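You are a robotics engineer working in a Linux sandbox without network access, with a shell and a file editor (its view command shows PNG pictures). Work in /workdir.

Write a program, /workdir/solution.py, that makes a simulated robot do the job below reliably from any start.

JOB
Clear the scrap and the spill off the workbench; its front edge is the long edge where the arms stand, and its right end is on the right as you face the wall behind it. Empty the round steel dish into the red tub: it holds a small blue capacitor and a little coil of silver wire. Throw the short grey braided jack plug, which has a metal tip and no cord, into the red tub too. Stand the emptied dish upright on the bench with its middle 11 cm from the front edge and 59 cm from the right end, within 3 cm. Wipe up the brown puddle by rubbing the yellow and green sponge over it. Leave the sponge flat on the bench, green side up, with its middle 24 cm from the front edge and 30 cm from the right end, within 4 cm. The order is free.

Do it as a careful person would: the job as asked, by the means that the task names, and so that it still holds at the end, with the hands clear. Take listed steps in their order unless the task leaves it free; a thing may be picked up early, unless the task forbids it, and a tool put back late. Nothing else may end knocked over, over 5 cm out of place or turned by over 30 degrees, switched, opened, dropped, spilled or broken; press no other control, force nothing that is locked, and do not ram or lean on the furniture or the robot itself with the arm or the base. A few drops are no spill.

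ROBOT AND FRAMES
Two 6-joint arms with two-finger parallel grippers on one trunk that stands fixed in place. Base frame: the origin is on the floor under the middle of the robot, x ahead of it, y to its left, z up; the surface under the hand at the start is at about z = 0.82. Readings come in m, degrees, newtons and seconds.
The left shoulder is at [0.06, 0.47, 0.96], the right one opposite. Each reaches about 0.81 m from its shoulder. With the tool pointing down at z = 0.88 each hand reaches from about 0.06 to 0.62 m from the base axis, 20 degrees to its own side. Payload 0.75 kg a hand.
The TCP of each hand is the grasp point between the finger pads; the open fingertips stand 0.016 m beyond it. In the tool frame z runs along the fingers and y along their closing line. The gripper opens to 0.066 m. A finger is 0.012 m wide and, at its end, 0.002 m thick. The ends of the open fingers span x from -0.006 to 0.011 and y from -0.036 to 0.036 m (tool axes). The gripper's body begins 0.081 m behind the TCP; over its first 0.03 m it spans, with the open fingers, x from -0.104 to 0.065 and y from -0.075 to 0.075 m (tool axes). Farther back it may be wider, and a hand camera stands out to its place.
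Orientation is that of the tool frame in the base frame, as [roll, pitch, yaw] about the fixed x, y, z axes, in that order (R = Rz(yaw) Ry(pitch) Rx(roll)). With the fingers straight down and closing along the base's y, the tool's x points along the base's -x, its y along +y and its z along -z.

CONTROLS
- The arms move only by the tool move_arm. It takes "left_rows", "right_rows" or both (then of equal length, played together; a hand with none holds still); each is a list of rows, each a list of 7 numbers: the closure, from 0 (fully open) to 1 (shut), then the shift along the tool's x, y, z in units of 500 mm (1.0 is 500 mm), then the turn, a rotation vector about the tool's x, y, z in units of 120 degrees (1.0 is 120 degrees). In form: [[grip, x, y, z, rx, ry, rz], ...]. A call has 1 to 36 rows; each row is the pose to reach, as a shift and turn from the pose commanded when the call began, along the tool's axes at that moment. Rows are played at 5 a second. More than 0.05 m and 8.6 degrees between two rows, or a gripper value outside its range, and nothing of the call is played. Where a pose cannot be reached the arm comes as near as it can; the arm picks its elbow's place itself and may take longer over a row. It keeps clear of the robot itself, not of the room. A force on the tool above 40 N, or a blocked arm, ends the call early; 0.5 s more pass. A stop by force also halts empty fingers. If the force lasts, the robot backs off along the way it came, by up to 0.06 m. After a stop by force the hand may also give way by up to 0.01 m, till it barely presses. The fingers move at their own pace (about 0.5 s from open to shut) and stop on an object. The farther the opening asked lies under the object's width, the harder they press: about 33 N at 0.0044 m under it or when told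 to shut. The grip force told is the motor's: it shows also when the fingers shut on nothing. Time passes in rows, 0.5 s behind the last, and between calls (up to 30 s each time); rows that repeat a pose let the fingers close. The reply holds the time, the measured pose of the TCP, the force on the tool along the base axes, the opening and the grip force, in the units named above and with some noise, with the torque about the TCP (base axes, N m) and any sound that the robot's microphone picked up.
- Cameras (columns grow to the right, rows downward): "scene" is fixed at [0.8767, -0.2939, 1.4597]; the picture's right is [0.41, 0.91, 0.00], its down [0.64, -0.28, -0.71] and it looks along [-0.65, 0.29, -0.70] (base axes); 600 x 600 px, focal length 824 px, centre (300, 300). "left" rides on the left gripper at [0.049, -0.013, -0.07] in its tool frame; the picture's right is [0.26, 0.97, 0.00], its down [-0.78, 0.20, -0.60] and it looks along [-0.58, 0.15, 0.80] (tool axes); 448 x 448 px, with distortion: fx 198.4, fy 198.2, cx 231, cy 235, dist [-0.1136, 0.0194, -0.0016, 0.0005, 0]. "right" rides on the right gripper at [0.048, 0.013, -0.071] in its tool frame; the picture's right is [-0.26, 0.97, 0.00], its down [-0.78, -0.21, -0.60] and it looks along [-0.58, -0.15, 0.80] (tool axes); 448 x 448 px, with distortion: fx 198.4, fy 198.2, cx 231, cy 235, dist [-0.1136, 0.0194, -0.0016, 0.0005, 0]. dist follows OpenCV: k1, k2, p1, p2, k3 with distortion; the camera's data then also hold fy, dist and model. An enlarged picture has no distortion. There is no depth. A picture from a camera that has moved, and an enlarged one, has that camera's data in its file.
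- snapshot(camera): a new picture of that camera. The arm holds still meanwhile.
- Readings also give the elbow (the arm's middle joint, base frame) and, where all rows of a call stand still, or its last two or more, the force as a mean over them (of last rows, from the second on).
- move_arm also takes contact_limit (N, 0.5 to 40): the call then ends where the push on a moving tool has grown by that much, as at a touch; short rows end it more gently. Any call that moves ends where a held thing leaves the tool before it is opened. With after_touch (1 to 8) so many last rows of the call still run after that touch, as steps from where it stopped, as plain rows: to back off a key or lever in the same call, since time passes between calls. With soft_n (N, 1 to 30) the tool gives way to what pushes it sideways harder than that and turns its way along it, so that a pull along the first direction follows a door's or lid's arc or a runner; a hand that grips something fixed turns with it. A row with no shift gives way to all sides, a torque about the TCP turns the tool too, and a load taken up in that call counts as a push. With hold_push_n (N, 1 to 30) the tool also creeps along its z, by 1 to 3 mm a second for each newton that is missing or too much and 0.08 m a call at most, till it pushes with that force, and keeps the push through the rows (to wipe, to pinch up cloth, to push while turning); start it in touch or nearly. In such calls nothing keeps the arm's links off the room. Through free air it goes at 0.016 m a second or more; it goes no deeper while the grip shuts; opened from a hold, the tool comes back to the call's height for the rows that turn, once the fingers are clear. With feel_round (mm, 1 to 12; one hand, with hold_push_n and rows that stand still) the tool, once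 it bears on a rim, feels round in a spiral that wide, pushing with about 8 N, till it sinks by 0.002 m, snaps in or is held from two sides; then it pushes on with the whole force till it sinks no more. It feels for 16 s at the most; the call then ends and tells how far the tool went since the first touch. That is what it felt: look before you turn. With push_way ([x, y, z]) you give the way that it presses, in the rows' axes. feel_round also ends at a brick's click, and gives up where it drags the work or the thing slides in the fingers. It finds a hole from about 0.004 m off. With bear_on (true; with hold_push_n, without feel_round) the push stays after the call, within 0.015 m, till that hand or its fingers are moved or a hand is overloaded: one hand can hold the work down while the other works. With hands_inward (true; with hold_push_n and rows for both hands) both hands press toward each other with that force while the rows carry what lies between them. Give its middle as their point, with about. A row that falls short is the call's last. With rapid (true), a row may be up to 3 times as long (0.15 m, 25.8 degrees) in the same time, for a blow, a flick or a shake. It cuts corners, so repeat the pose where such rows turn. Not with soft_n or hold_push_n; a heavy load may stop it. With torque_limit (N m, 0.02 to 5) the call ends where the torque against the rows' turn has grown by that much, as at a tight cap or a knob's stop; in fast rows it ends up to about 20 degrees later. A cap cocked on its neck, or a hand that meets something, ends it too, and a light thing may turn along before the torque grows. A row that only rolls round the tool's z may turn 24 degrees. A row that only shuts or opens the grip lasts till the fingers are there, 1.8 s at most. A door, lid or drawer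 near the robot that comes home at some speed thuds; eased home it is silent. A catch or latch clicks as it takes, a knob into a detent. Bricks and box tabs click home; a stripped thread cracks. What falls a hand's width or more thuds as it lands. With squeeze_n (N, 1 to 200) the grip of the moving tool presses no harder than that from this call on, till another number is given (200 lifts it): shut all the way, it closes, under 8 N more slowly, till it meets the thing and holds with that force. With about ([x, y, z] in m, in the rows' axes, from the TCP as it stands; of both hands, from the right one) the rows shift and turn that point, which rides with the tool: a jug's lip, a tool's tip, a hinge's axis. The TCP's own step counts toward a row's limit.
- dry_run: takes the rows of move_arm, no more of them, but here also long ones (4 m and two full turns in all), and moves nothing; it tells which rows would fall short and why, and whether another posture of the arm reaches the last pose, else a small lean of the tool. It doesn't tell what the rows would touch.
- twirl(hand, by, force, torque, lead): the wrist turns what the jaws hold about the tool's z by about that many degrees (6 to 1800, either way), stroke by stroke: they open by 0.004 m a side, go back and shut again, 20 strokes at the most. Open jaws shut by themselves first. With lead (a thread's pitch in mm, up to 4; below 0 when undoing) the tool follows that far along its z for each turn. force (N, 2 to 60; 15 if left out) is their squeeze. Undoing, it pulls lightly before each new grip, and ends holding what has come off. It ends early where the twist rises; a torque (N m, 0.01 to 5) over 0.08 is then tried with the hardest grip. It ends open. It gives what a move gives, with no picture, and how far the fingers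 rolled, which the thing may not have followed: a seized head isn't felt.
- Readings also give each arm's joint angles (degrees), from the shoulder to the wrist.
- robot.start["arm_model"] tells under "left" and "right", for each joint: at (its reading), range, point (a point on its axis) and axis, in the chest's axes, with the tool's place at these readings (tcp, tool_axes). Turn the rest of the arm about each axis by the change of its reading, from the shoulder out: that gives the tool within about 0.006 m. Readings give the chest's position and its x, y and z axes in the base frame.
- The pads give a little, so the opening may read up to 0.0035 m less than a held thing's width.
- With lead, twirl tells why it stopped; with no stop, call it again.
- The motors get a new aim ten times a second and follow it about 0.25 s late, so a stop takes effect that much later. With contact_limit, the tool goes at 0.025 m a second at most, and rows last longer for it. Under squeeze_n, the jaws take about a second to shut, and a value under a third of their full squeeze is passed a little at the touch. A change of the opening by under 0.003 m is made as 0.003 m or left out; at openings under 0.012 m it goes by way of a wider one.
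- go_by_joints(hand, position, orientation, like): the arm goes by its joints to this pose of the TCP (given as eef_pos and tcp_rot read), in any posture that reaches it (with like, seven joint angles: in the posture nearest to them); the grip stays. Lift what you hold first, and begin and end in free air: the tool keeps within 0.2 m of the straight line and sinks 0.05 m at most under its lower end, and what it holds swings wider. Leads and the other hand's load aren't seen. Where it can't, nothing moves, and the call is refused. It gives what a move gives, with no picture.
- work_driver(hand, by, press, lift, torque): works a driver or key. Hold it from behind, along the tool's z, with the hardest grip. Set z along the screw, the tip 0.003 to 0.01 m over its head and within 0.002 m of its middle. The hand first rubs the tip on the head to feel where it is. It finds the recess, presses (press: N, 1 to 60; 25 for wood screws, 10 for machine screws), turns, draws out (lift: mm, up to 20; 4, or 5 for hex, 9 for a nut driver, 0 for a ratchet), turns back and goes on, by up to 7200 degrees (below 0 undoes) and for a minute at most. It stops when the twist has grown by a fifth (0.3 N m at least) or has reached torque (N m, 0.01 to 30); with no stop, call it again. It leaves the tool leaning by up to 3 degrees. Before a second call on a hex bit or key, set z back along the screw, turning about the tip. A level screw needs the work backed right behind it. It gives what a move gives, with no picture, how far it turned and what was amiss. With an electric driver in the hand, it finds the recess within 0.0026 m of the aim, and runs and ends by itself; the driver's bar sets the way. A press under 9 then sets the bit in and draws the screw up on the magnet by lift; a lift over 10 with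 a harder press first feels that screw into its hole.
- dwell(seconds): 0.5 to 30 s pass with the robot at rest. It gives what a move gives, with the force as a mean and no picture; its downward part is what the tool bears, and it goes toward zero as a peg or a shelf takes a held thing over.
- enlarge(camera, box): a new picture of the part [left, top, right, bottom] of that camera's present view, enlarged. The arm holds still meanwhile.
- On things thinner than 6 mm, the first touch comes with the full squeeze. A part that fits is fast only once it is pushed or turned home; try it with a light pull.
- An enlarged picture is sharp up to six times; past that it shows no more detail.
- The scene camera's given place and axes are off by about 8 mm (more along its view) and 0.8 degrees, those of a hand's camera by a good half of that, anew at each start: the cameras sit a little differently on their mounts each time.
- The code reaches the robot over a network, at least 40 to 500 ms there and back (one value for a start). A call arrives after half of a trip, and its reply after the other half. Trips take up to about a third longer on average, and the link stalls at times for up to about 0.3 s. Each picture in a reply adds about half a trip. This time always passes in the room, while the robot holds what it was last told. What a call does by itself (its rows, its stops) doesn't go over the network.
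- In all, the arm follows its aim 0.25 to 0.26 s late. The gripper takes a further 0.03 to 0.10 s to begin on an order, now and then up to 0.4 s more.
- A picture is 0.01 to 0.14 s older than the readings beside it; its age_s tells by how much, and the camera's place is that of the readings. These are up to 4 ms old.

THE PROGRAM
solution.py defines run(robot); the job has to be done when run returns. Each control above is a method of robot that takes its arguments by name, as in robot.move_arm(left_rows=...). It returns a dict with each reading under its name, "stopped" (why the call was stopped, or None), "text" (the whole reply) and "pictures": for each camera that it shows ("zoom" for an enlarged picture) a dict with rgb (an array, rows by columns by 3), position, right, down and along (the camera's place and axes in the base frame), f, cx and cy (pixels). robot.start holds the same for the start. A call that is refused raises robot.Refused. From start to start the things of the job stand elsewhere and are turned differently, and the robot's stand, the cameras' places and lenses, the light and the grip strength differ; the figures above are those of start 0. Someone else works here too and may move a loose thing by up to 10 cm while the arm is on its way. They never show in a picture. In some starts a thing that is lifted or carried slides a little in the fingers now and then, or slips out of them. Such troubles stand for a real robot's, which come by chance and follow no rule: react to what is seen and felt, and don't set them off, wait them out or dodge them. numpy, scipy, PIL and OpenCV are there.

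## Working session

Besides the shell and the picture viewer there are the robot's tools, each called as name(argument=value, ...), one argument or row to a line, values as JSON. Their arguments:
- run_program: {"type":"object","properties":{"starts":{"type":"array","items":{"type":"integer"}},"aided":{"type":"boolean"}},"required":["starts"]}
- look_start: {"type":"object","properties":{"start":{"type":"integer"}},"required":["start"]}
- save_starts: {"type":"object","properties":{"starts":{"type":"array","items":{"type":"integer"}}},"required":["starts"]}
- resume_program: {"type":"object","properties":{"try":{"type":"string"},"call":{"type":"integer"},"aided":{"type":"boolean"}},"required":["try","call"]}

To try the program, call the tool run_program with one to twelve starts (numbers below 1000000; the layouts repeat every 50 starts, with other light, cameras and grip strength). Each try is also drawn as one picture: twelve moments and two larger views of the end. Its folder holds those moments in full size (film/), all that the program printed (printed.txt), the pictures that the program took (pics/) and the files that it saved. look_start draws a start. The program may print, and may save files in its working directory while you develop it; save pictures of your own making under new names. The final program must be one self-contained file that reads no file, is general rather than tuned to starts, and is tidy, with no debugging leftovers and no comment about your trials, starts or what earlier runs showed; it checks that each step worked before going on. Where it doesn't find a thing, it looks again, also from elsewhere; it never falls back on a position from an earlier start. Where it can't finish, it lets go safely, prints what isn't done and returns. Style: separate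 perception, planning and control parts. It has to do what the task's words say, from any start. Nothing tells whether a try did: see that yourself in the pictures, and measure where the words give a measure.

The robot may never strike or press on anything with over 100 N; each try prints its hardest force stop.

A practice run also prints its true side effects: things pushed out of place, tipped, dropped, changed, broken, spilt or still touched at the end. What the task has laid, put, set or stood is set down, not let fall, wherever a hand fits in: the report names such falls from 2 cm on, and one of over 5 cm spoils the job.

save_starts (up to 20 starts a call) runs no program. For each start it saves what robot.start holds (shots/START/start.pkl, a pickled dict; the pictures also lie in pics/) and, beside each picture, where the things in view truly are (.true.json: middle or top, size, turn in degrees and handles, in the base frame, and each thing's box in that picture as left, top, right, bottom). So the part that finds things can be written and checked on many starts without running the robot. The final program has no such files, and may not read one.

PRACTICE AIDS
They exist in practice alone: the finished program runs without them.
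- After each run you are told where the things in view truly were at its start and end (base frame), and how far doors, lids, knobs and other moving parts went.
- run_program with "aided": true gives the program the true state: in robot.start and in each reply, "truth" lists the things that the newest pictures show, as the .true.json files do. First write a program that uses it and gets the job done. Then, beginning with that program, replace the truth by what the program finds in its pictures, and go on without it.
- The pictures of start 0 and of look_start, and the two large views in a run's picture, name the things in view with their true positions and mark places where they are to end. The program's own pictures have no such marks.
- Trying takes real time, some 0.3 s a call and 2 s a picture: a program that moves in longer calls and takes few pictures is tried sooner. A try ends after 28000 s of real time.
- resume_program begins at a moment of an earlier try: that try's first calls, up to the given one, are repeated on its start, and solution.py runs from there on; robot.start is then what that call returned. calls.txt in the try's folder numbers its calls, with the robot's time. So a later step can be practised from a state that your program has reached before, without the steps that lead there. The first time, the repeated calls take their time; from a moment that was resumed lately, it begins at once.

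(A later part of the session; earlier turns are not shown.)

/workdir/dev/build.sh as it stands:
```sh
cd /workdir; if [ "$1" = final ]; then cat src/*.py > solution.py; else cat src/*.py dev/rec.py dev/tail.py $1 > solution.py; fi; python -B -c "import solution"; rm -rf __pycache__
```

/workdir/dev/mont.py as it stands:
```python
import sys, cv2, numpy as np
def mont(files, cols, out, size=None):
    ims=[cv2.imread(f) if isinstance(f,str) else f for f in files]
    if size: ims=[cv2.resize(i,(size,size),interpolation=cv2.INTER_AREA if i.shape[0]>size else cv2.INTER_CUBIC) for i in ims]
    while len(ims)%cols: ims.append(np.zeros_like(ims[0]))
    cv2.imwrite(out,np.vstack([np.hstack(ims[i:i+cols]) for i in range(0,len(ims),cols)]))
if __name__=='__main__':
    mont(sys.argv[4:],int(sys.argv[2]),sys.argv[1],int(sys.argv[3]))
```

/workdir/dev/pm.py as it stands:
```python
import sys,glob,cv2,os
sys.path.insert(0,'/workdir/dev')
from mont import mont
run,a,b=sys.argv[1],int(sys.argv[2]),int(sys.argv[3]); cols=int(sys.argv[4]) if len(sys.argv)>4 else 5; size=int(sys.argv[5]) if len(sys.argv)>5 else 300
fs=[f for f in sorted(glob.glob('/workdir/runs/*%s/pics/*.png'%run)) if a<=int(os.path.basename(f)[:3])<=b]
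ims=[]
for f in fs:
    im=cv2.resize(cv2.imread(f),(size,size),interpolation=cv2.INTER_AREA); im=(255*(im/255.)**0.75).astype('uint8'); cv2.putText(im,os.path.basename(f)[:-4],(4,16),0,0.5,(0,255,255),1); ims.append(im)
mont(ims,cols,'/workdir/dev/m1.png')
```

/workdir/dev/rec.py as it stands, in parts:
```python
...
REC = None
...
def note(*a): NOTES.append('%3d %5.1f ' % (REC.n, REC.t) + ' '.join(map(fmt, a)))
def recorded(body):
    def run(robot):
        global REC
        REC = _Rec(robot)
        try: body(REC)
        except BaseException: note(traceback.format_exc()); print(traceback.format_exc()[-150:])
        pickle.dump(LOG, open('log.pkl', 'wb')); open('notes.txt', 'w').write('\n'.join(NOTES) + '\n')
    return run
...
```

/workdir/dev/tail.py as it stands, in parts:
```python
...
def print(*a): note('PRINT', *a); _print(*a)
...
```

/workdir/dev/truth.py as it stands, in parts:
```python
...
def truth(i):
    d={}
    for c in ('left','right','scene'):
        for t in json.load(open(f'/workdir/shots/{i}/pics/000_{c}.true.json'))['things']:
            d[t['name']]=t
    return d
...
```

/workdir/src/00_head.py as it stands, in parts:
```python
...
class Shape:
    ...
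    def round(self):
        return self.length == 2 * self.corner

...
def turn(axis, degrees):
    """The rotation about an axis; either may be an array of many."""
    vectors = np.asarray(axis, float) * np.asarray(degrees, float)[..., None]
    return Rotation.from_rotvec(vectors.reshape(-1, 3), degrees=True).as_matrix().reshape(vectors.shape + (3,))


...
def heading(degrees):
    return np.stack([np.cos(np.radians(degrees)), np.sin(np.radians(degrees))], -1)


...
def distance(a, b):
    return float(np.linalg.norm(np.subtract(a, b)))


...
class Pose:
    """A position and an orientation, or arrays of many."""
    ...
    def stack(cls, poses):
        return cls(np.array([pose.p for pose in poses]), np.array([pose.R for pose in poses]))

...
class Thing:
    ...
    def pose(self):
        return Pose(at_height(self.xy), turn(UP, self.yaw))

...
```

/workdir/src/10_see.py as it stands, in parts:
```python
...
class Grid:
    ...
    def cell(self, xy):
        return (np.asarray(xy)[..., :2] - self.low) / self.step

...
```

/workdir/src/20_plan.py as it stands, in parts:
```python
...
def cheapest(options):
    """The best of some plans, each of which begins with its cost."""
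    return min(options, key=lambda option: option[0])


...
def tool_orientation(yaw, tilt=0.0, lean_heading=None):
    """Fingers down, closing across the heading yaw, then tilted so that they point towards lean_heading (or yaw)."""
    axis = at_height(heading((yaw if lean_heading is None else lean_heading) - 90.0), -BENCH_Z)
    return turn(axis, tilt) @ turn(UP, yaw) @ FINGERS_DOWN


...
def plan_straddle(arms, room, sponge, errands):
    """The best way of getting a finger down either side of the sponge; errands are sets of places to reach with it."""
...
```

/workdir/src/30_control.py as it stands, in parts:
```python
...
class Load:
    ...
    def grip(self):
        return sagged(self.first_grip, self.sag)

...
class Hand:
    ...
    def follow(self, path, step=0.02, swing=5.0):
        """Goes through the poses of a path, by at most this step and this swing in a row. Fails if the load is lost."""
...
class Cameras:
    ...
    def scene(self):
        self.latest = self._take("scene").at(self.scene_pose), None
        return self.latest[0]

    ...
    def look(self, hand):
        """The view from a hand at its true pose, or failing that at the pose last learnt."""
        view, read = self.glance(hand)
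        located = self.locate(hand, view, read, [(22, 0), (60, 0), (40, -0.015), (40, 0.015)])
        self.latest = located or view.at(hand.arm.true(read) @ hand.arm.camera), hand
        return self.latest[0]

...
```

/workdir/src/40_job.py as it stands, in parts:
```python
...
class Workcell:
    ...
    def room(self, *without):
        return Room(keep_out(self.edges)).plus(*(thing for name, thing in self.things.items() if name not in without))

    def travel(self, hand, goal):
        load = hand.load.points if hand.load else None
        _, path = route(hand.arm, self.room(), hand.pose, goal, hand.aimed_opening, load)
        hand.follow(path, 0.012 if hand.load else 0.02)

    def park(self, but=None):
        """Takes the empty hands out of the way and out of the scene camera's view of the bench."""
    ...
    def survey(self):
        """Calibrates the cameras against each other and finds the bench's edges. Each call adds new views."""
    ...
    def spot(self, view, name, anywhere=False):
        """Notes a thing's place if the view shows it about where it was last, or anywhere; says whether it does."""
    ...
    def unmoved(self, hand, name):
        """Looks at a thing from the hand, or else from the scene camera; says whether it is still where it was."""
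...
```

resume_program(
  try="051_start731",
  call=317,
  aided=true,
)

```text
start 731: the program ran to its end; ended at 706 s after 24 calls; force stops 0; side effects: sponge tipped; sponge was laid on the spill, not wiped over it; picture: runs/052_start731/film.png
truly, at the start (base frame, m): blue capacitor middle [0.547, -0.074, 0.83], turned -90.0 degrees; red battery recycling tub middle [0.512, 0.105, 0.847], turned 179.0 degrees; tinned wire coil middle [0.515, -0.08, 0.827], turned -90.0 degrees; braided jack plug middle [0.347, 0.166, 0.824], turned -88.0 degrees; steel dish middle [0.53, -0.08, 0.834], turned -90.0 degrees; sponge middle [0.497, -0.172, 0.836]; microfibre cloth middle [0.418, -0.332, 0.823], its own corners [[0.325, -0.235, 0.823], [0.319, -0.42, 0.823], [0.505, -0.427, 0.823], [0.511, -0.241, 0.823]], 100% lying open; bench cleaner bottle trigger middle [0.6, -0.389, 1.0], turned to -0.0 degrees (shut 0.0, open 20.0); bench cleaner bottle middle [0.6, -0.42, 0.932], turned -90.0 degrees; flux brush middle [0.631, -0.32, 0.828], turned -10.0 degrees; flux pen's cap middle [0.692, -0.181, 0.826], turned 0.0 degrees; green filter board middle [0.65, -0.03, 0.826], turned -82.0 degrees; flux pen middle [0.692, -0.134, 0.826], turned 0.0 degrees; soldering iron middle [0.786, -0.2, 0.9], turned 0.0 degrees
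truly, at the end (base frame, m): blue capacitor middle [0.51, -0.03, 0.826], turned 148.0 degrees; red battery recycling tub middle [0.512, 0.105, 0.847], turned 179.0 degrees; tinned wire coil middle [0.511, -0.065, 0.827], turned 134.0 degrees; braided jack plug middle [0.517, 0.099, 0.826], turned -39.0 degrees; steel dish middle [0.399, 0.1, 0.834], turned -63.0 degrees; sponge middle [0.496, -0.186, 0.853]; microfibre cloth middle [0.418, -0.332, 0.823], its own corners [[0.325, -0.235, 0.823], [0.319, -0.42, 0.823], [0.505, -0.427, 0.823], [0.511, -0.241, 0.823]], 100% lying open; flux pen's cap middle [0.692, -0.181, 0.826], turned 0.0 degrees; flux pen middle [0.692, -0.134, 0.826], turned 0.0 degrees; flux brush middle [0.631, -0.32, 0.828], turned -10.0 degrees; green filter board middle [0.65, -0.03, 0.826], turned -82.0 degrees; bench cleaner bottle middle [0.6, -0.42, 0.932], turned -90.0 degrees; soldering iron middle [0.786, -0.2, 0.9], turned 0.0 degrees; bench cleaner bottle trigger middle [0.6, -0.389, 1.0], turned to -0.0 degrees (shut 0.0, open 20.0); solder reel middle [0.778, -0.117, 0.834], turned -90.0 degrees; soldering iron's cord middle [0.792, -0.217, 0.845]
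truly, parts that move: bench cleaner bottle trigger turns from 0 (shut) to 20 (open) degrees: -0 at the start, -0 to -0 on the way, -0 at the end
4 [0.4976, -0.1658, 0.8628] [-162.1, 23.7, 178.9] [18.5, 19.4, -4.4] [0.497, -0.174, 0.836] 0.852
7 [0.4974, -0.1688, 0.8609] [-168.1, 24.2, 176.5] [16.9, 18.3, -4.3] [0.497, -0.175, 0.836] 0.852
10 [0.497, -0.1725, 0.859] [-173.9, 24.6, 174.2] [15.2, 15.7, -3.8] [0.497, -0.176, 0.838] 0.857
12 [0.4965, -0.1738, 0.8576] [-177.9, 25.0, 172.5] [15.5, 15.1, -1.9] [0.497, -0.177, 0.839] 0.86
14 [0.4971, -0.1759, 0.8565] [178.1, 25.1, 170.9] [15.3, 14.6, -2.6] [0.497, -0.179, 0.841] 0.864
16 [0.4979, -0.1763, 0.855] [177.7, 25.4, 170.9] [4.4, 4.7, 6.6] [0.497, -0.179, 0.841] 0.865
18 [0.4984, -0.1785, 0.8492] [178.1, 25.3, 171.2] [4.0, 3.5, 7.7] [0.493, -0.192, 0.856] 0.889
20 [0.497, -0.1788, 0.8442] [178.0, 25.0, 171.0] [3.7, 3.2, 6.3] [0.496, -0.186, 0.853] 0.885
```

```bash
cd /workdir; ls runs/052_start731/pics | grep png | tail -20 | tr '\n' ' '; python -B dev/pm.py 052_start731 0 999 4 400
```

```text
363_right.png 364_zoom.png 366_right.png 367_zoom.png 369_right.png 370_zoom.png 372_right.png 373_zoom.png 375_right.png 376_zoom.png 378_right.png 379_zoom.png 381_right.png 382_zoom.png 384_right.png 385_zoom.png 
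```

View /workdir/dev/m1.png

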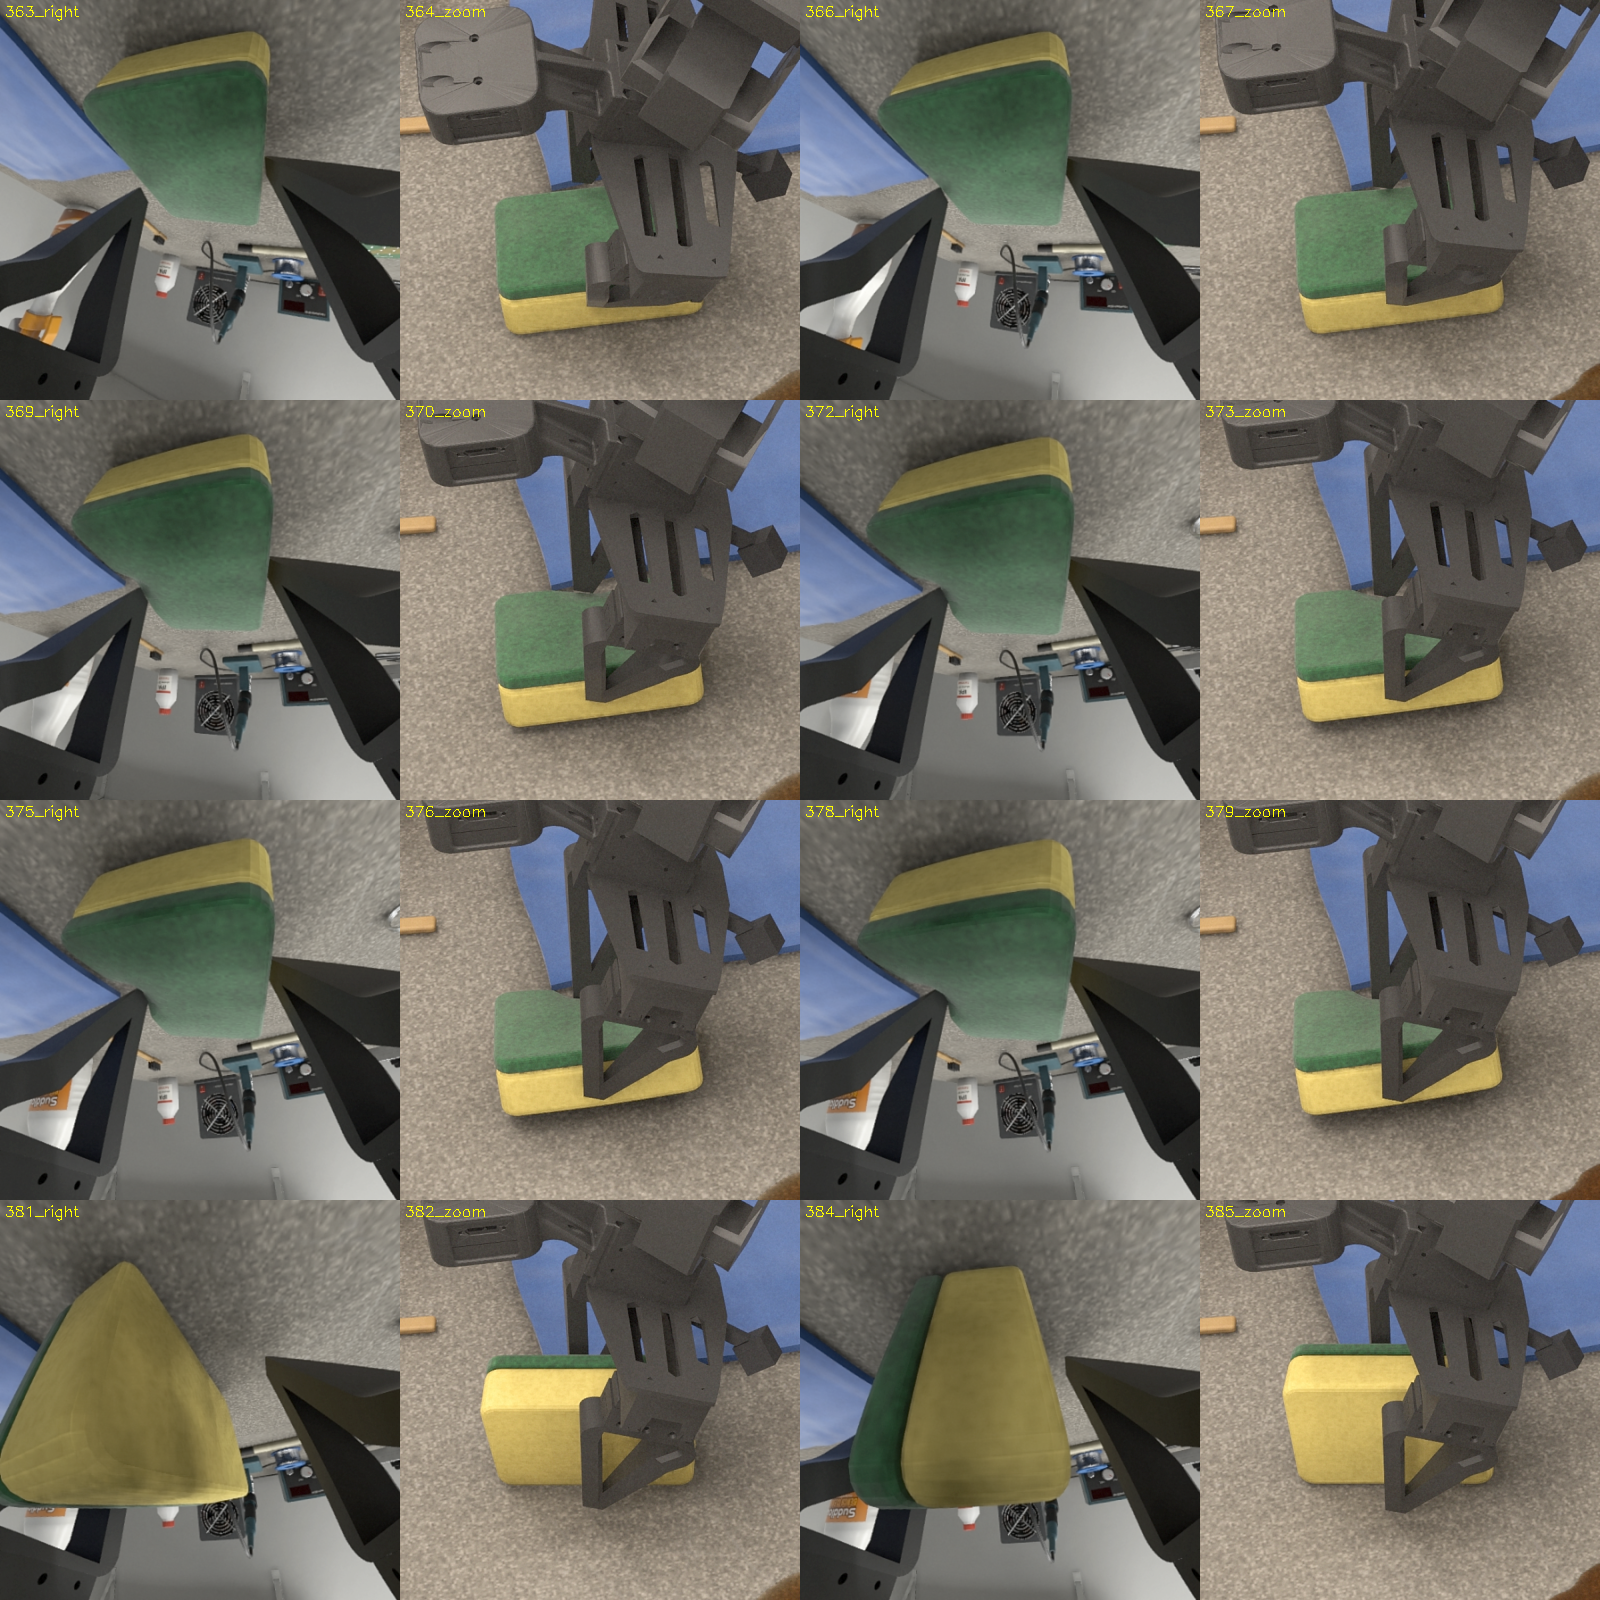

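```bash
cd /workdir
cat dev/tail.py; cat > dev/exp_depth.py <<'E'

def _stages(tilt, yaw, side, depth):
    level = tool_orientation(yaw, tilt)
    tip = np.array([0, side * np.sign(level[1, 1]) * FULL_OPENING / 2, FINGERTIP - 0.001])
    ahead = level[0, 2] * 0.012
    low = 0.006 * abs(np.sin(np.radians(tilt)))
    out = []
    for roll, beside, over in [(18, 0.005, 0.035), (18, 0.005, 0.008), (18, 0.005, -depth), (18, -0.002, -depth), (0, -0.006, -depth), (0, -0.007, -max(depth, 0.011))]:
        orientation = turn(X_AXIS, -side * roll) @ level
        place = np.array([ahead, side * (FULL_OPENING / 2 + beside), SPONGE.height + over + low])
        out.append(Pose(place - orientation @ tip, orientation))
    return out

def _body(robot):
    job = Job(robot); cell = job.cell
    cell.survey(); cell.park(); scene = job.cameras.scene()
    for n in LARGE: cell.spot(scene, n)
    home = cell.things["sponge"].xy
    g = plan_straddle(cell.arms, cell.room("sponge"), cell.things["sponge"], [])
    hand = cell.hands[g.hand]
    tilt0, yaw0 = min(product((0, 12, -12, 24, -24, 34, -34), (0, 180)), key=lambda k: np.abs(tool_orientation(k[1], k[0]) - g.grip.R).sum())
    res = []
    for depth in (9, 11, 7, 13, 5, 15, 9, 11, 7, 13, 5, 3, 17, 3):
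        sp = cell.things["sponge"]
        opts = []
        for side in (-1, 1):
            st = _stages(tilt0, yaw0, side, depth / 1000)
            cost = cell.room("sponge").cost(hand.arm, sp.pose @ Pose.stack(st), FULL_OPENING, touched=[sp]).max()
            opts.append(((cost >= FEASIBLE) + distance(sp.xy - side * 0.006 * heading(sp.yaw + 90), home), side, st))
        _, side, st = cheapest(opts)
        try:
            cell.travel(hand, sp.pose @ st[0])
            for stage in st[1:3]:
                cell.unmoved(hand, "sponge")
                hand.go(cell.things["sponge"].pose @ stage)
            sp = cell.things["sponge"]
            dz = hand.pose.p[2] - (sp.pose @ st[2]).p[2]
            hand.follow([sp.pose @ s for s in st[3:]], 0.002, 2)
            job.cameras.look(hand)
            t = REC.truth["sponge"]
            res.append((depth, side, round(1000 * dz, 1), round(1000 * (t["top_z"] - 0.852))))
            note("TRIAL", tilt0, *res[-1])
            hand.follow([sp.pose @ st[3]], 0.003, 3)
            hand.follow([sp.pose @ st[2], sp.pose @ st[0]], 0.005, 3)
            cell.unmoved(hand, "sponge")
        except Failed as e:
            print(e); break
    print("tilt", tilt0, sorted(res))
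run = recorded(_body)
E
sh dev/build.sh dev/exp_depth.py; for r in runs/0[1-5]*_start*/notes.txt; do grep -H "plan_straddle" $r | grep "tilt 24" | sed 's/notes.txt.*plan_straddle//' ; done
```

```text
NAMES = dict(tub='red battery recycling tub', dish='steel dish', sponge='sponge', plug='braided jack plug', capacitor='blue capacitor', coil='tinned wire coil')
def _wrap(name, show):
    f = globals()[name]
    def g(*a, **k):
        r = f(*a, **k); note(name, *show(r)); return r
    globals()[name] = g
_gr = lambda r: (r.hand, r.cost, r.stages[-1])
_wrap('plan_pinch', _gr); _wrap('plan_dish_grasp', _gr); _wrap('plan_straddle', _gr)
_wrap('plan_drop', lambda r: (r[0], r[1][1]))
_wrap('plan_wipe', lambda r: (r[0], r[1] and r[1][0], r[1] and len(r[1])))
_wrap('plan_sponge_rest', lambda r: r)
_wrap('plan_view', lambda r: r)
_wrap('route', lambda r: (r[0], max(p.p[2] for p in r[1])))
_wrap('find_edges', lambda r: (None,) if r is None else (r.corner, bearing(r.inward)))
_wrap('find_stains', lambda r: (len(r[0]), float(r[1])))
_wrap('tub_contents', lambda r: (r,))
def _tr(n):
    t = REC.truth.get(NAMES[n]); return None if t is None else (t['centre'], t.get('yaw'), t.get('tilt'))
for _n, _f in list(FINDERS.items()):
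    def _g(*a, _n=_n, _f=_f):
        r = _f(*a); note('find', _n, r or 'NONE', 'true', _tr(_n)); return r
    FINDERS[_n] = _g
_fh = find_sag
def find_sag(view, tool, grip, last):
    r = _fh(view, tool, grip, last)
    if r is last: note('held NONE', _tr('dish'))
    else: d = tool @ sagged(grip, r).inverse(); note('held', d @ np.array([0, 0, 0.0145]), np.degrees(np.arccos(d.R[2, 2])), 'true', _tr('dish'))
    return r
_so = Hand.set_opening
def so(self, *a, **k):
    _so(self, *a, **k); note('grip', self.name, a, self.opening, self.readings[self.name + '_gripper_force'])
Hand.set_opening = so
_at = Job.attempt
def attempt(self, step):
    step.__name__ != 'review' and note('#### STEP', step.__name__); return _at(self, step)
Job.attempt = attempt
_print = print
def print(*a): note('PRINT', *a); _print(*a)
run = recorded(run)
runs/013_start6/ right 0.8081 Pose([-0.0012 -0.008   0.0247] yaw 0.0 tilt 24.0)
runs/016_start24/ right 0.8199 Pose([-0.0012 -0.008   0.0247] yaw 0.0 tilt 24.0)
runs/017_start55/ right 1.144 Pose([0.0012 0.008  0.0247] yaw 0.0 tilt 24.0)
runs/017_start56/ right 0.9701 Pose([-0.0012 -0.008   0.0247] yaw 0.0 tilt 24.0)
runs/017_start74/ right 0.8132 Pose([-0.0012 -0.008   0.0247] yaw 0.0 tilt 24.0)
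runs/024_start106/ right 0.9171 Pose([-0.0012 -0.008   0.0247] yaw 0.0 tilt 24.0)
runs/031_start274/ right 0.8398 Pose([-0.0012 -0.008   0.0247] yaw 0.0 tilt 24.0)
runs/032_start406/ right 0.8264 Pose([-0.0012 -0.008   0.0247] yaw 0.0 tilt 24.0)
runs/050_start706/ right 0.9685 Pose([-0.0012 -0.008   0.0247] yaw 0.0 tilt 24.0)
runs/050_start724/ right 0.8393 Pose([-0.0012 -0.008   0.0247] yaw 0.0 tilt 24.0)
runs/051_start731/ right 0.9337 Pose([0.0012 0.008  0.0247] yaw -180.0 tilt 24.0)
```

run_program(
  starts=[731,724,706,700,713,742],
  aided=true,
)

```text
start 731: the program ran to its end; ended at 107 s after 45 calls; force stops 0; side effects: sponge is still touched; sponge was laid on the spill, not wiped over it; picture: runs/053_start731/film.png
truly, at the start (base frame, m): blue capacitor middle [0.547, -0.074, 0.83], turned -90.0 degrees; red battery recycling tub middle [0.512, 0.105, 0.847], turned 179.0 degrees; tinned wire coil middle [0.515, -0.08, 0.827], turned -90.0 degrees; braided jack plug middle [0.347, 0.166, 0.824], turned -88.0 degrees; steel dish middle [0.53, -0.08, 0.834], turned -90.0 degrees; sponge middle [0.497, -0.172, 0.836]; microfibre cloth middle [0.418, -0.332, 0.823], its own corners [[0.325, -0.235, 0.823], [0.319, -0.42, 0.823], [0.505, -0.427, 0.823], [0.511, -0.241, 0.823]], 100% lying open; bench cleaner bottle trigger middle [0.6, -0.389, 1.0], turned to -0.0 degrees (shut 0.0, open 20.0); bench cleaner bottle middle [0.6, -0.42, 0.932], turned -90.0 degrees; flux brush middle [0.631, -0.32, 0.828], turned -10.0 degrees; flux pen's cap middle [0.692, -0.181, 0.826], turned 0.0 degrees; green filter board middle [0.65, -0.03, 0.826], turned -82.0 degrees; flux pen middle [0.692, -0.134, 0.826], turned 0.0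 degrees; soldering iron middle [0.786, -0.2, 0.9], turned 0.0 degrees
truly, at the end (base frame, m): blue capacitor middle [0.547, -0.074, 0.83], turned -90.0 degrees; red battery recycling tub middle [0.512, 0.105, 0.847], turned 179.0 degrees; tinned wire coil middle [0.515, -0.08, 0.827], turned -90.0 degrees; braided jack plug middle [0.347, 0.166, 0.824], turned -88.0 degrees; steel dish middle [0.53, -0.08, 0.834], turned -90.0 degrees; workbench front strip top [0.415, 0.4, 0.82], turned -90.0 degrees; sponge middle [0.495, -0.235, 0.887]; microfibre cloth middle [0.418, -0.332, 0.823], its own corners [[0.325, -0.235, 0.823], [0.319, -0.42, 0.823], [0.505, -0.427, 0.823], [0.511, -0.241, 0.823]], 100% lying open; flux brush middle [0.631, -0.32, 0.828], turned -10.0 degrees; bench cleaner bottle trigger middle [0.6, -0.389, 1.0], turned to -0.0 degrees (shut 0.0, open 20.0); bench cleaner bottle middle [0.6, -0.42, 0.932], turned -90.0 degrees; flux pen's cap middle [0.692, -0.181, 0.826], turned 0.0 degrees; flux pen middle [0.692, -0.134, 0.826], turned 0.0 degrees; soldering iron middle [0.786, -0.2, 0.9], turned 0.0 degrees; green filter board middle [0.65, -0.03, 0.826], turned -82.0 degrees; soldering iron's cord middle [0.792, -0.217, 0.845]
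truly, parts that move: bench cleaner bottle trigger turns from 0 (shut) to 20 (open) degrees: -0 at the start, -0 to -0 on the way, -0 at the end
the sponge is out of sight
tilt 0 [(9, 1, np.float64(-2.4), 0), (11, 1, np.float64(-0.8), 0)]

start 724: the program ran to its end; ended at 78 s after 29 calls; force stops 0; side effects: sponge is still touched; sponge was laid on the spill, not wiped over it; picture: runs/053_start724/film.png
truly, at the start (base frame, m): blue capacitor middle [0.547, -0.024, 0.83], turned -90.0 degrees; red battery recycling tub middle [0.53, 0.157, 0.847], turned -57.0 degrees; tinned wire coil middle [0.515, -0.03, 0.827], turned -90.0 degrees; braided jack plug middle [0.367, 0.203, 0.824], turned -146.0 degrees; steel dish middle [0.53, -0.03, 0.834], turned -90.0 degrees; workbench front strip top [0.415, 0.45, 0.82], turned -90.0 degrees; sponge middle [0.499, -0.133, 0.836]; microfibre cloth middle [0.418, -0.282, 0.823], its own corners [[0.325, -0.185, 0.823], [0.319, -0.37, 0.823], [0.505, -0.377, 0.823], [0.511, -0.191, 0.823]], 100% lying open; bench cleaner bottle trigger middle [0.6, -0.339, 1.0], turned to -0.0 degrees (shut 0.0, open 20.0); bench cleaner bottle middle [0.6, -0.37, 0.932], turned -90.0 degrees; flux brush middle [0.631, -0.27, 0.828], turned -10.0 degrees; green filter board middle [0.65, 0.02, 0.826], turned -82.0 degrees; flux pen's cap middle [0.692, -0.131, 0.826], turned 0.0 degrees; flux pen middle [0.692, -0.084, 0.826], turned 0.0 degrees
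truly, at the end (base frame, m): blue capacitor middle [0.547, -0.024, 0.83], turned -90.0 degrees; red battery recycling tub middle [0.53, 0.157, 0.847], turned -57.0 degrees; tinned wire coil middle [0.515, -0.03, 0.827], turned -90.0 degrees; braided jack plug middle [0.367, 0.203, 0.824], turned -146.0 degrees; steel dish middle [0.53, -0.03, 0.834], turned -90.0 degrees; workbench front strip top [0.415, 0.45, 0.82], turned -90.0 degrees; sponge middle [0.497, -0.133, 0.881]; microfibre cloth middle [0.418, -0.282, 0.823], its own corners [[0.325, -0.185, 0.823], [0.319, -0.37, 0.823], [0.505, -0.377, 0.823], [0.511, -0.191, 0.823]], 100% lying open; flux pen's cap middle [0.692, -0.131, 0.826], turned 0.0 degrees; flux brush middle [0.631, -0.27, 0.828], turned -10.0 degrees; flux pen middle [0.692, -0.084, 0.826], turned 0.0 degrees; green filter board middle [0.65, 0.02, 0.826], turned -82.0 degrees; soldering iron middle [0.786, -0.15, 0.9], turned 0.0 degrees; solder reel middle [0.778, -0.067, 0.834], turned -90.0 degrees; soldering iron's cord middle [0.792, -0.167, 0.845]; iron stand middle [0.824, -0.15, 0.866], turned -90.0 degrees
truly, parts that move: bench cleaner bottle trigger turns from 0 (shut) to 20 (open) degrees: -0 at the start, -0 to -0 on the way, -0 at the end
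the sponge is out of sight
tilt 12 [(9, -1, np.float64(-1.1), 0)]

start 706: the program ran to its end; ended at 78 s after 28 calls; force stops 0; side effects: sponge is still touched; sponge was laid on the spill, not wiped over it; picture: runs/053_start706/film.png
truly, at the start (base frame, m): blue capacitor middle [0.547, -0.024, 0.83], turned -90.0 degrees; red battery recycling tub middle [0.535, 0.132, 0.847], turned -5.0 degrees; tinned wire coil middle [0.515, -0.03, 0.827], turned -90.0 degrees; braided jack plug middle [0.44, 0.114, 0.824], turned 42.0 degrees; steel dish middle [0.53, -0.03, 0.834], turned -90.0 degrees; workbench front strip top [0.415, 0.45, 0.82], turned -90.0 degrees; sponge middle [0.365, -0.094, 0.836]; microfibre cloth middle [0.418, -0.282, 0.823], its own corners [[0.325, -0.184, 0.823], [0.319, -0.37, 0.823], [0.505, -0.377, 0.823], [0.511, -0.191, 0.823]], 100% lying open; bench cleaner bottle trigger middle [0.6, -0.339, 1.0], turned to -0.0 degrees (shut 0.0, open 20.0)
truly, at the end (base frame, m): blue capacitor middle [0.547, -0.024, 0.83], turned -90.0 degrees; red battery recycling tub middle [0.535, 0.132, 0.847], turned -5.0 degrees; tinned wire coil middle [0.515, -0.03, 0.827], turned -90.0 degrees; braided jack plug middle [0.44, 0.114, 0.824], turned 42.0 degrees; steel dish middle [0.53, -0.03, 0.834], turned -90.0 degrees; workbench front strip top [0.415, 0.45, 0.82], turned -90.0 degrees; sponge middle [0.367, -0.1, 0.895]; microfibre cloth middle [0.418, -0.282, 0.823], its own corners [[0.325, -0.184, 0.823], [0.319, -0.37, 0.823], [0.505, -0.377, 0.823], [0.511, -0.191, 0.823]], 100% lying open; green filter board middle [0.65, 0.02, 0.826], turned -82.0 degrees; flux pen's cap middle [0.692,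 -0.131, 0.826], turned 0.0 degrees; flux pen middle [0.692, -0.083, 0.826], turned 0.0 degrees; flux brush middle [0.631, -0.27, 0.828], turned -10.0 degrees; bench cleaner bottle middle [0.6, -0.37, 0.932], turned -90.0 degrees; soldering iron middle [0.786, -0.15, 0.9], turned 0.0 degrees; solder reel middle [0.778, -0.067, 0.834], turned -90.0 degrees; soldering iron's cord middle [0.792, -0.167, 0.845]
truly, parts that move: bench cleaner bottle trigger turns from 0 (shut) to 20 (open) degrees: -0 at the start, -0 to -0 on the way, -0 at the end
the sponge is out of sight
tilt 0 [(9, -1, np.float64(-0.9), 0)]

start 700: the program ran to its end; ended at 77 s after 28 calls; force stops 0; side effects: sponge is still touched; sponge was laid on the spill, not wiped over it; picture: runs/053_start700/film.png
truly, at the start (base frame, m): blue capacitor middle [0.497, -0.124, 0.83], turned -90.0 degrees; red battery recycling tub middle [0.468, 0.02, 0.847], turned 34.0 degrees; tinned wire coil middle [0.465, -0.13, 0.827], turned -90.0 degrees; braided jack plug middle [0.398, 0.142, 0.824], turned 158.0 degrees; steel dish middle [0.48, -0.13, 0.834], turned -90.0 degrees; workbench front strip top [0.365, 0.35, 0.82], turned -90.0 degrees; sponge middle [0.46, -0.232, 0.836]; bench cleaner bottle trigger middle [0.55, -0.439, 1.0], turned to -0.0 degrees (shut 0.0, open 20.0); microfibre cloth middle [0.368, -0.382, 0.823], its own corners [[0.275, -0.285, 0.823], [0.269, -0.47, 0.823], [0.455, -0.477, 0.823], [0.461, -0.291, 0.823]], 100% lying open; bench cleaner bottle middle [0.55, -0.47, 0.932], turned -90.0 degrees; green filter board middle [0.6, -0.08, 0.826], turned -82.0 degrees; flux brush middle [0.581, -0.37, 0.828], turned -10.0 degrees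; flux pen's cap middle [0.642, -0.231, 0.826], turned 0.0 degrees; battery pack middle [0.606, 0.242, 0.829], turned -89.0 degrees; back cover middle [0.61, 0.234, 0.824], turned -89.0 degrees; flux pen middle [0.642, -0.184, 0.826], turned 0.0 degrees
truly, at the end (base frame, m): blue capacitor middle [0.497, -0.124, 0.83], turned -90.0 degrees; red battery recycling tub middle [0.468, 0.02, 0.847], turned 34.0 degrees; tinned wire coil middle [0.465, -0.13, 0.827], turned -90.0 degrees; braided jack plug middle [0.398, 0.142, 0.824], turned 158.0 degrees; steel dish middle [0.48, -0.13, 0.834], turned -90.0 degrees; workbench front strip top [0.365, 0.35, 0.82], turned -90.0 degrees; sponge middle [0.464, -0.226, 0.889]; flux pen's cap middle [0.642, -0.231, 0.826], turned 0.0 degrees; flux pen middle [0.642, -0.184, 0.826], turned 0.0 degrees; microfibre cloth middle [0.368, -0.382, 0.823], its own corners [[0.275, -0.285, 0.823], [0.269, -0.47, 0.823], [0.455, -0.477, 0.823], [0.461, -0.291, 0.823]], 100% lying open; green filter board middle [0.6, -0.08, 0.826], turned -82.0 degrees; flux brush middle [0.581, -0.37, 0.828], turned -10.0 degrees; soldering iron middle [0.736, -0.25, 0.9], turned 0.0 degrees; bench cleaner bottle middle [0.55, -0.47, 0.932], turned -90.0 degrees; solder reel middle [0.728, -0.167, 0.834], turned -90.0 degrees; soldering iron's cord middle [0.742, -0.267, 0.845]
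truly, parts that move: bench cleaner bottle trigger turns from 0 (shut) to 20 (open) degrees: -0 at the start, -0 to -0 on the way, -0 at the end; temperature dial turns from -135 (shut) to 135 (open) degrees: -45 at the start, -45 to -45 on the way, -45 at the end
the sponge is out of sight
tilt 0 [(9, -1, np.float64(-0.6), 0)]

start 713: the program ran to its end; ended at 131 s after 54 calls; force stops 0; side effects: sponge tipped; sponge is still touched; sponge was laid on the spill, not wiped over it; picture: runs/053_start713/film.png
truly, at the start (base frame, m): blue capacitor middle [0.497, -0.024, 0.83], turned -90.0 degrees; red battery recycling tub middle [0.478, 0.078, 0.847], turned -6.0 degrees; tinned wire coil middle [0.465, -0.03, 0.827], turned -90.0 degrees; braided jack plug middle [0.344, 0.285, 0.824], turned 114.0 degrees; steel dish middle [0.48, -0.03, 0.834], turned -90.0 degrees; workbench front strip top [0.365, 0.45, 0.82], turned -90.0 degrees; sponge middle [0.302, -0.122, 0.836]; microfibre cloth middle [0.368, -0.282, 0.823], its own corners [[0.275, -0.185, 0.823], [0.269, -0.37, 0.823], [0.455, -0.377, 0.823], [0.461, -0.191, 0.823]], 100% lying open; green filter board middle [0.6, 0.02, 0.826], turned -82.0 degrees; bench cleaner bottle middle [0.55, -0.37, 0.932], turned -90.0 degrees; flux pen middle [0.642, -0.084, 0.826], turned 0.0 degrees; flux pen's cap middle [0.642, -0.131, 0.826], turned 0.0 degrees; flux brush middle [0.581, -0.27, 0.828], turned -10.0 degrees
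truly, at the end (base frame, m): blue capacitor middle [0.497, -0.024, 0.83], turned -90.0 degrees; red battery recycling tub middle [0.478, 0.078, 0.847], turned -6.0 degrees; tinned wire coil middle [0.465, -0.03, 0.827], turned -90.0 degrees; braided jack plug middle [0.344, 0.285, 0.824], turned 114.0 degrees; steel dish middle [0.48, -0.03, 0.834], turned -90.0 degrees; workbench front strip top [0.365, 0.45, 0.82], turned -90.0 degrees; sponge middle [0.235, -0.018, 0.882]; microfibre cloth middle [0.368, -0.282, 0.823], its own corners [[0.275, -0.185, 0.823], [0.269, -0.37, 0.823], [0.455, -0.377, 0.823], [0.461, -0.191, 0.823]], 100% lying open; green filter board middle [0.6, 0.02, 0.826], turned -82.0 degrees; flux pen middle [0.642, -0.084, 0.826], turned 0.0 degrees; open radio middle [0.61, 0.506, 0.845], turned -90.0 degrees; battery pack middle [0.606, 0.342, 0.829], turned -89.0 degrees; back cover middle [0.61, 0.334, 0.824], turned -89.0 degrees
truly, parts that move: bench cleaner bottle trigger turns from 0 (shut) to 20 (open) degrees: -0 at the start, -0 to -0 on the way, -0 at the end
the sponge is out of sight
tilt 0 [(7, -1, np.float64(-0.9), 9), (9, -1, np.float64(-0.3), 0), (11, -1, np.float64(0.1), 10)]

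start 742: the program ran to its end; ended at 86 s after 37 calls; force stops 0; side effects: sponge is still touched; sponge was laid on the spill, not wiped over it; picture: runs/053_start742/film.png
truly, at the start (base frame, m): blue capacitor middle [0.447, -0.124, 0.83], turned -90.0 degrees; red battery recycling tub middle [0.435, 0.033, 0.847], turned 164.0 degrees; tinned wire coil middle [0.415, -0.13, 0.827], turned -90.0 degrees; braided jack plug middle [0.314, 0.201, 0.824], turned -112.0 degrees; steel dish middle [0.43, -0.13, 0.834], turned -90.0 degrees; workbench front strip top [0.315, 0.35, 0.82], turned -90.0 degrees; sponge middle [0.248, -0.217, 0.836]; bench cleaner bottle middle [0.5, -0.47, 0.932], turned -90.0 degrees; microfibre cloth middle [0.318, -0.382, 0.823], its own corners [[0.225, -0.285, 0.823], [0.219, -0.47, 0.823], [0.405, -0.477, 0.823], [0.411, -0.291, 0.823]], 100% lying open; flux brush middle [0.531, -0.37, 0.828], turned -10.0 degrees; soldering iron middle [0.686, -0.25, 0.9], turned 0.0 degrees; flux pen's cap middle [0.592, -0.231, 0.826], turned 0.0 degrees; flux pen middle [0.592, -0.184, 0.826], turned 0.0 degrees; green filter board middle [0.55, -0.08, 0.826], turned -82.0 degrees; soldering iron's cord middle [0.692, -0.267, 0.845]; solder reel middle [0.678, -0.167, 0.834], turned -90.0 degrees
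truly, at the end (base frame, m): blue capacitor middle [0.447, -0.124, 0.83], turned -90.0 degrees; red battery recycling tub middle [0.435, 0.033, 0.847], turned 164.0 degrees; tinned wire coil middle [0.415, -0.13, 0.827], turned -90.0 degrees; braided jack plug middle [0.314, 0.201, 0.824], turned -112.0 degrees; steel dish middle [0.43, -0.13, 0.834], turned -90.0 degrees; workbench front strip top [0.315, 0.35, 0.82], turned -90.0 degrees; sponge middle [0.18, -0.275, 0.859]; microfibre cloth middle [0.318, -0.382, 0.823], its own corners [[0.225, -0.285, 0.823], [0.219, -0.47, 0.823], [0.405, -0.477, 0.823], [0.411, -0.291, 0.823]], 100% lying open; open radio middle [0.56, 0.406, 0.845], turned -90.0 degrees; flux brush middle [0.531, -0.37, 0.828], turned -10.0 degrees; battery pack middle [0.556, 0.242, 0.829], turned -89.0 degrees; back cover middle [0.56, 0.234, 0.824], turned -89.0 degrees; green filter board middle [0.55, -0.08, 0.826], turned -82.0 degrees; silicone work mat middle [0.618, 0.342, 0.822], turned -87.0 degrees
truly, parts that move: bench cleaner bottle trigger turns from 0 (shut) to 20 (open) degrees: -0 at the start, -0 to -0 on the way, -0 at the end
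the sponge is out of sight
tilt 0 [(9, 1, np.float64(-0.5), 2)]
```

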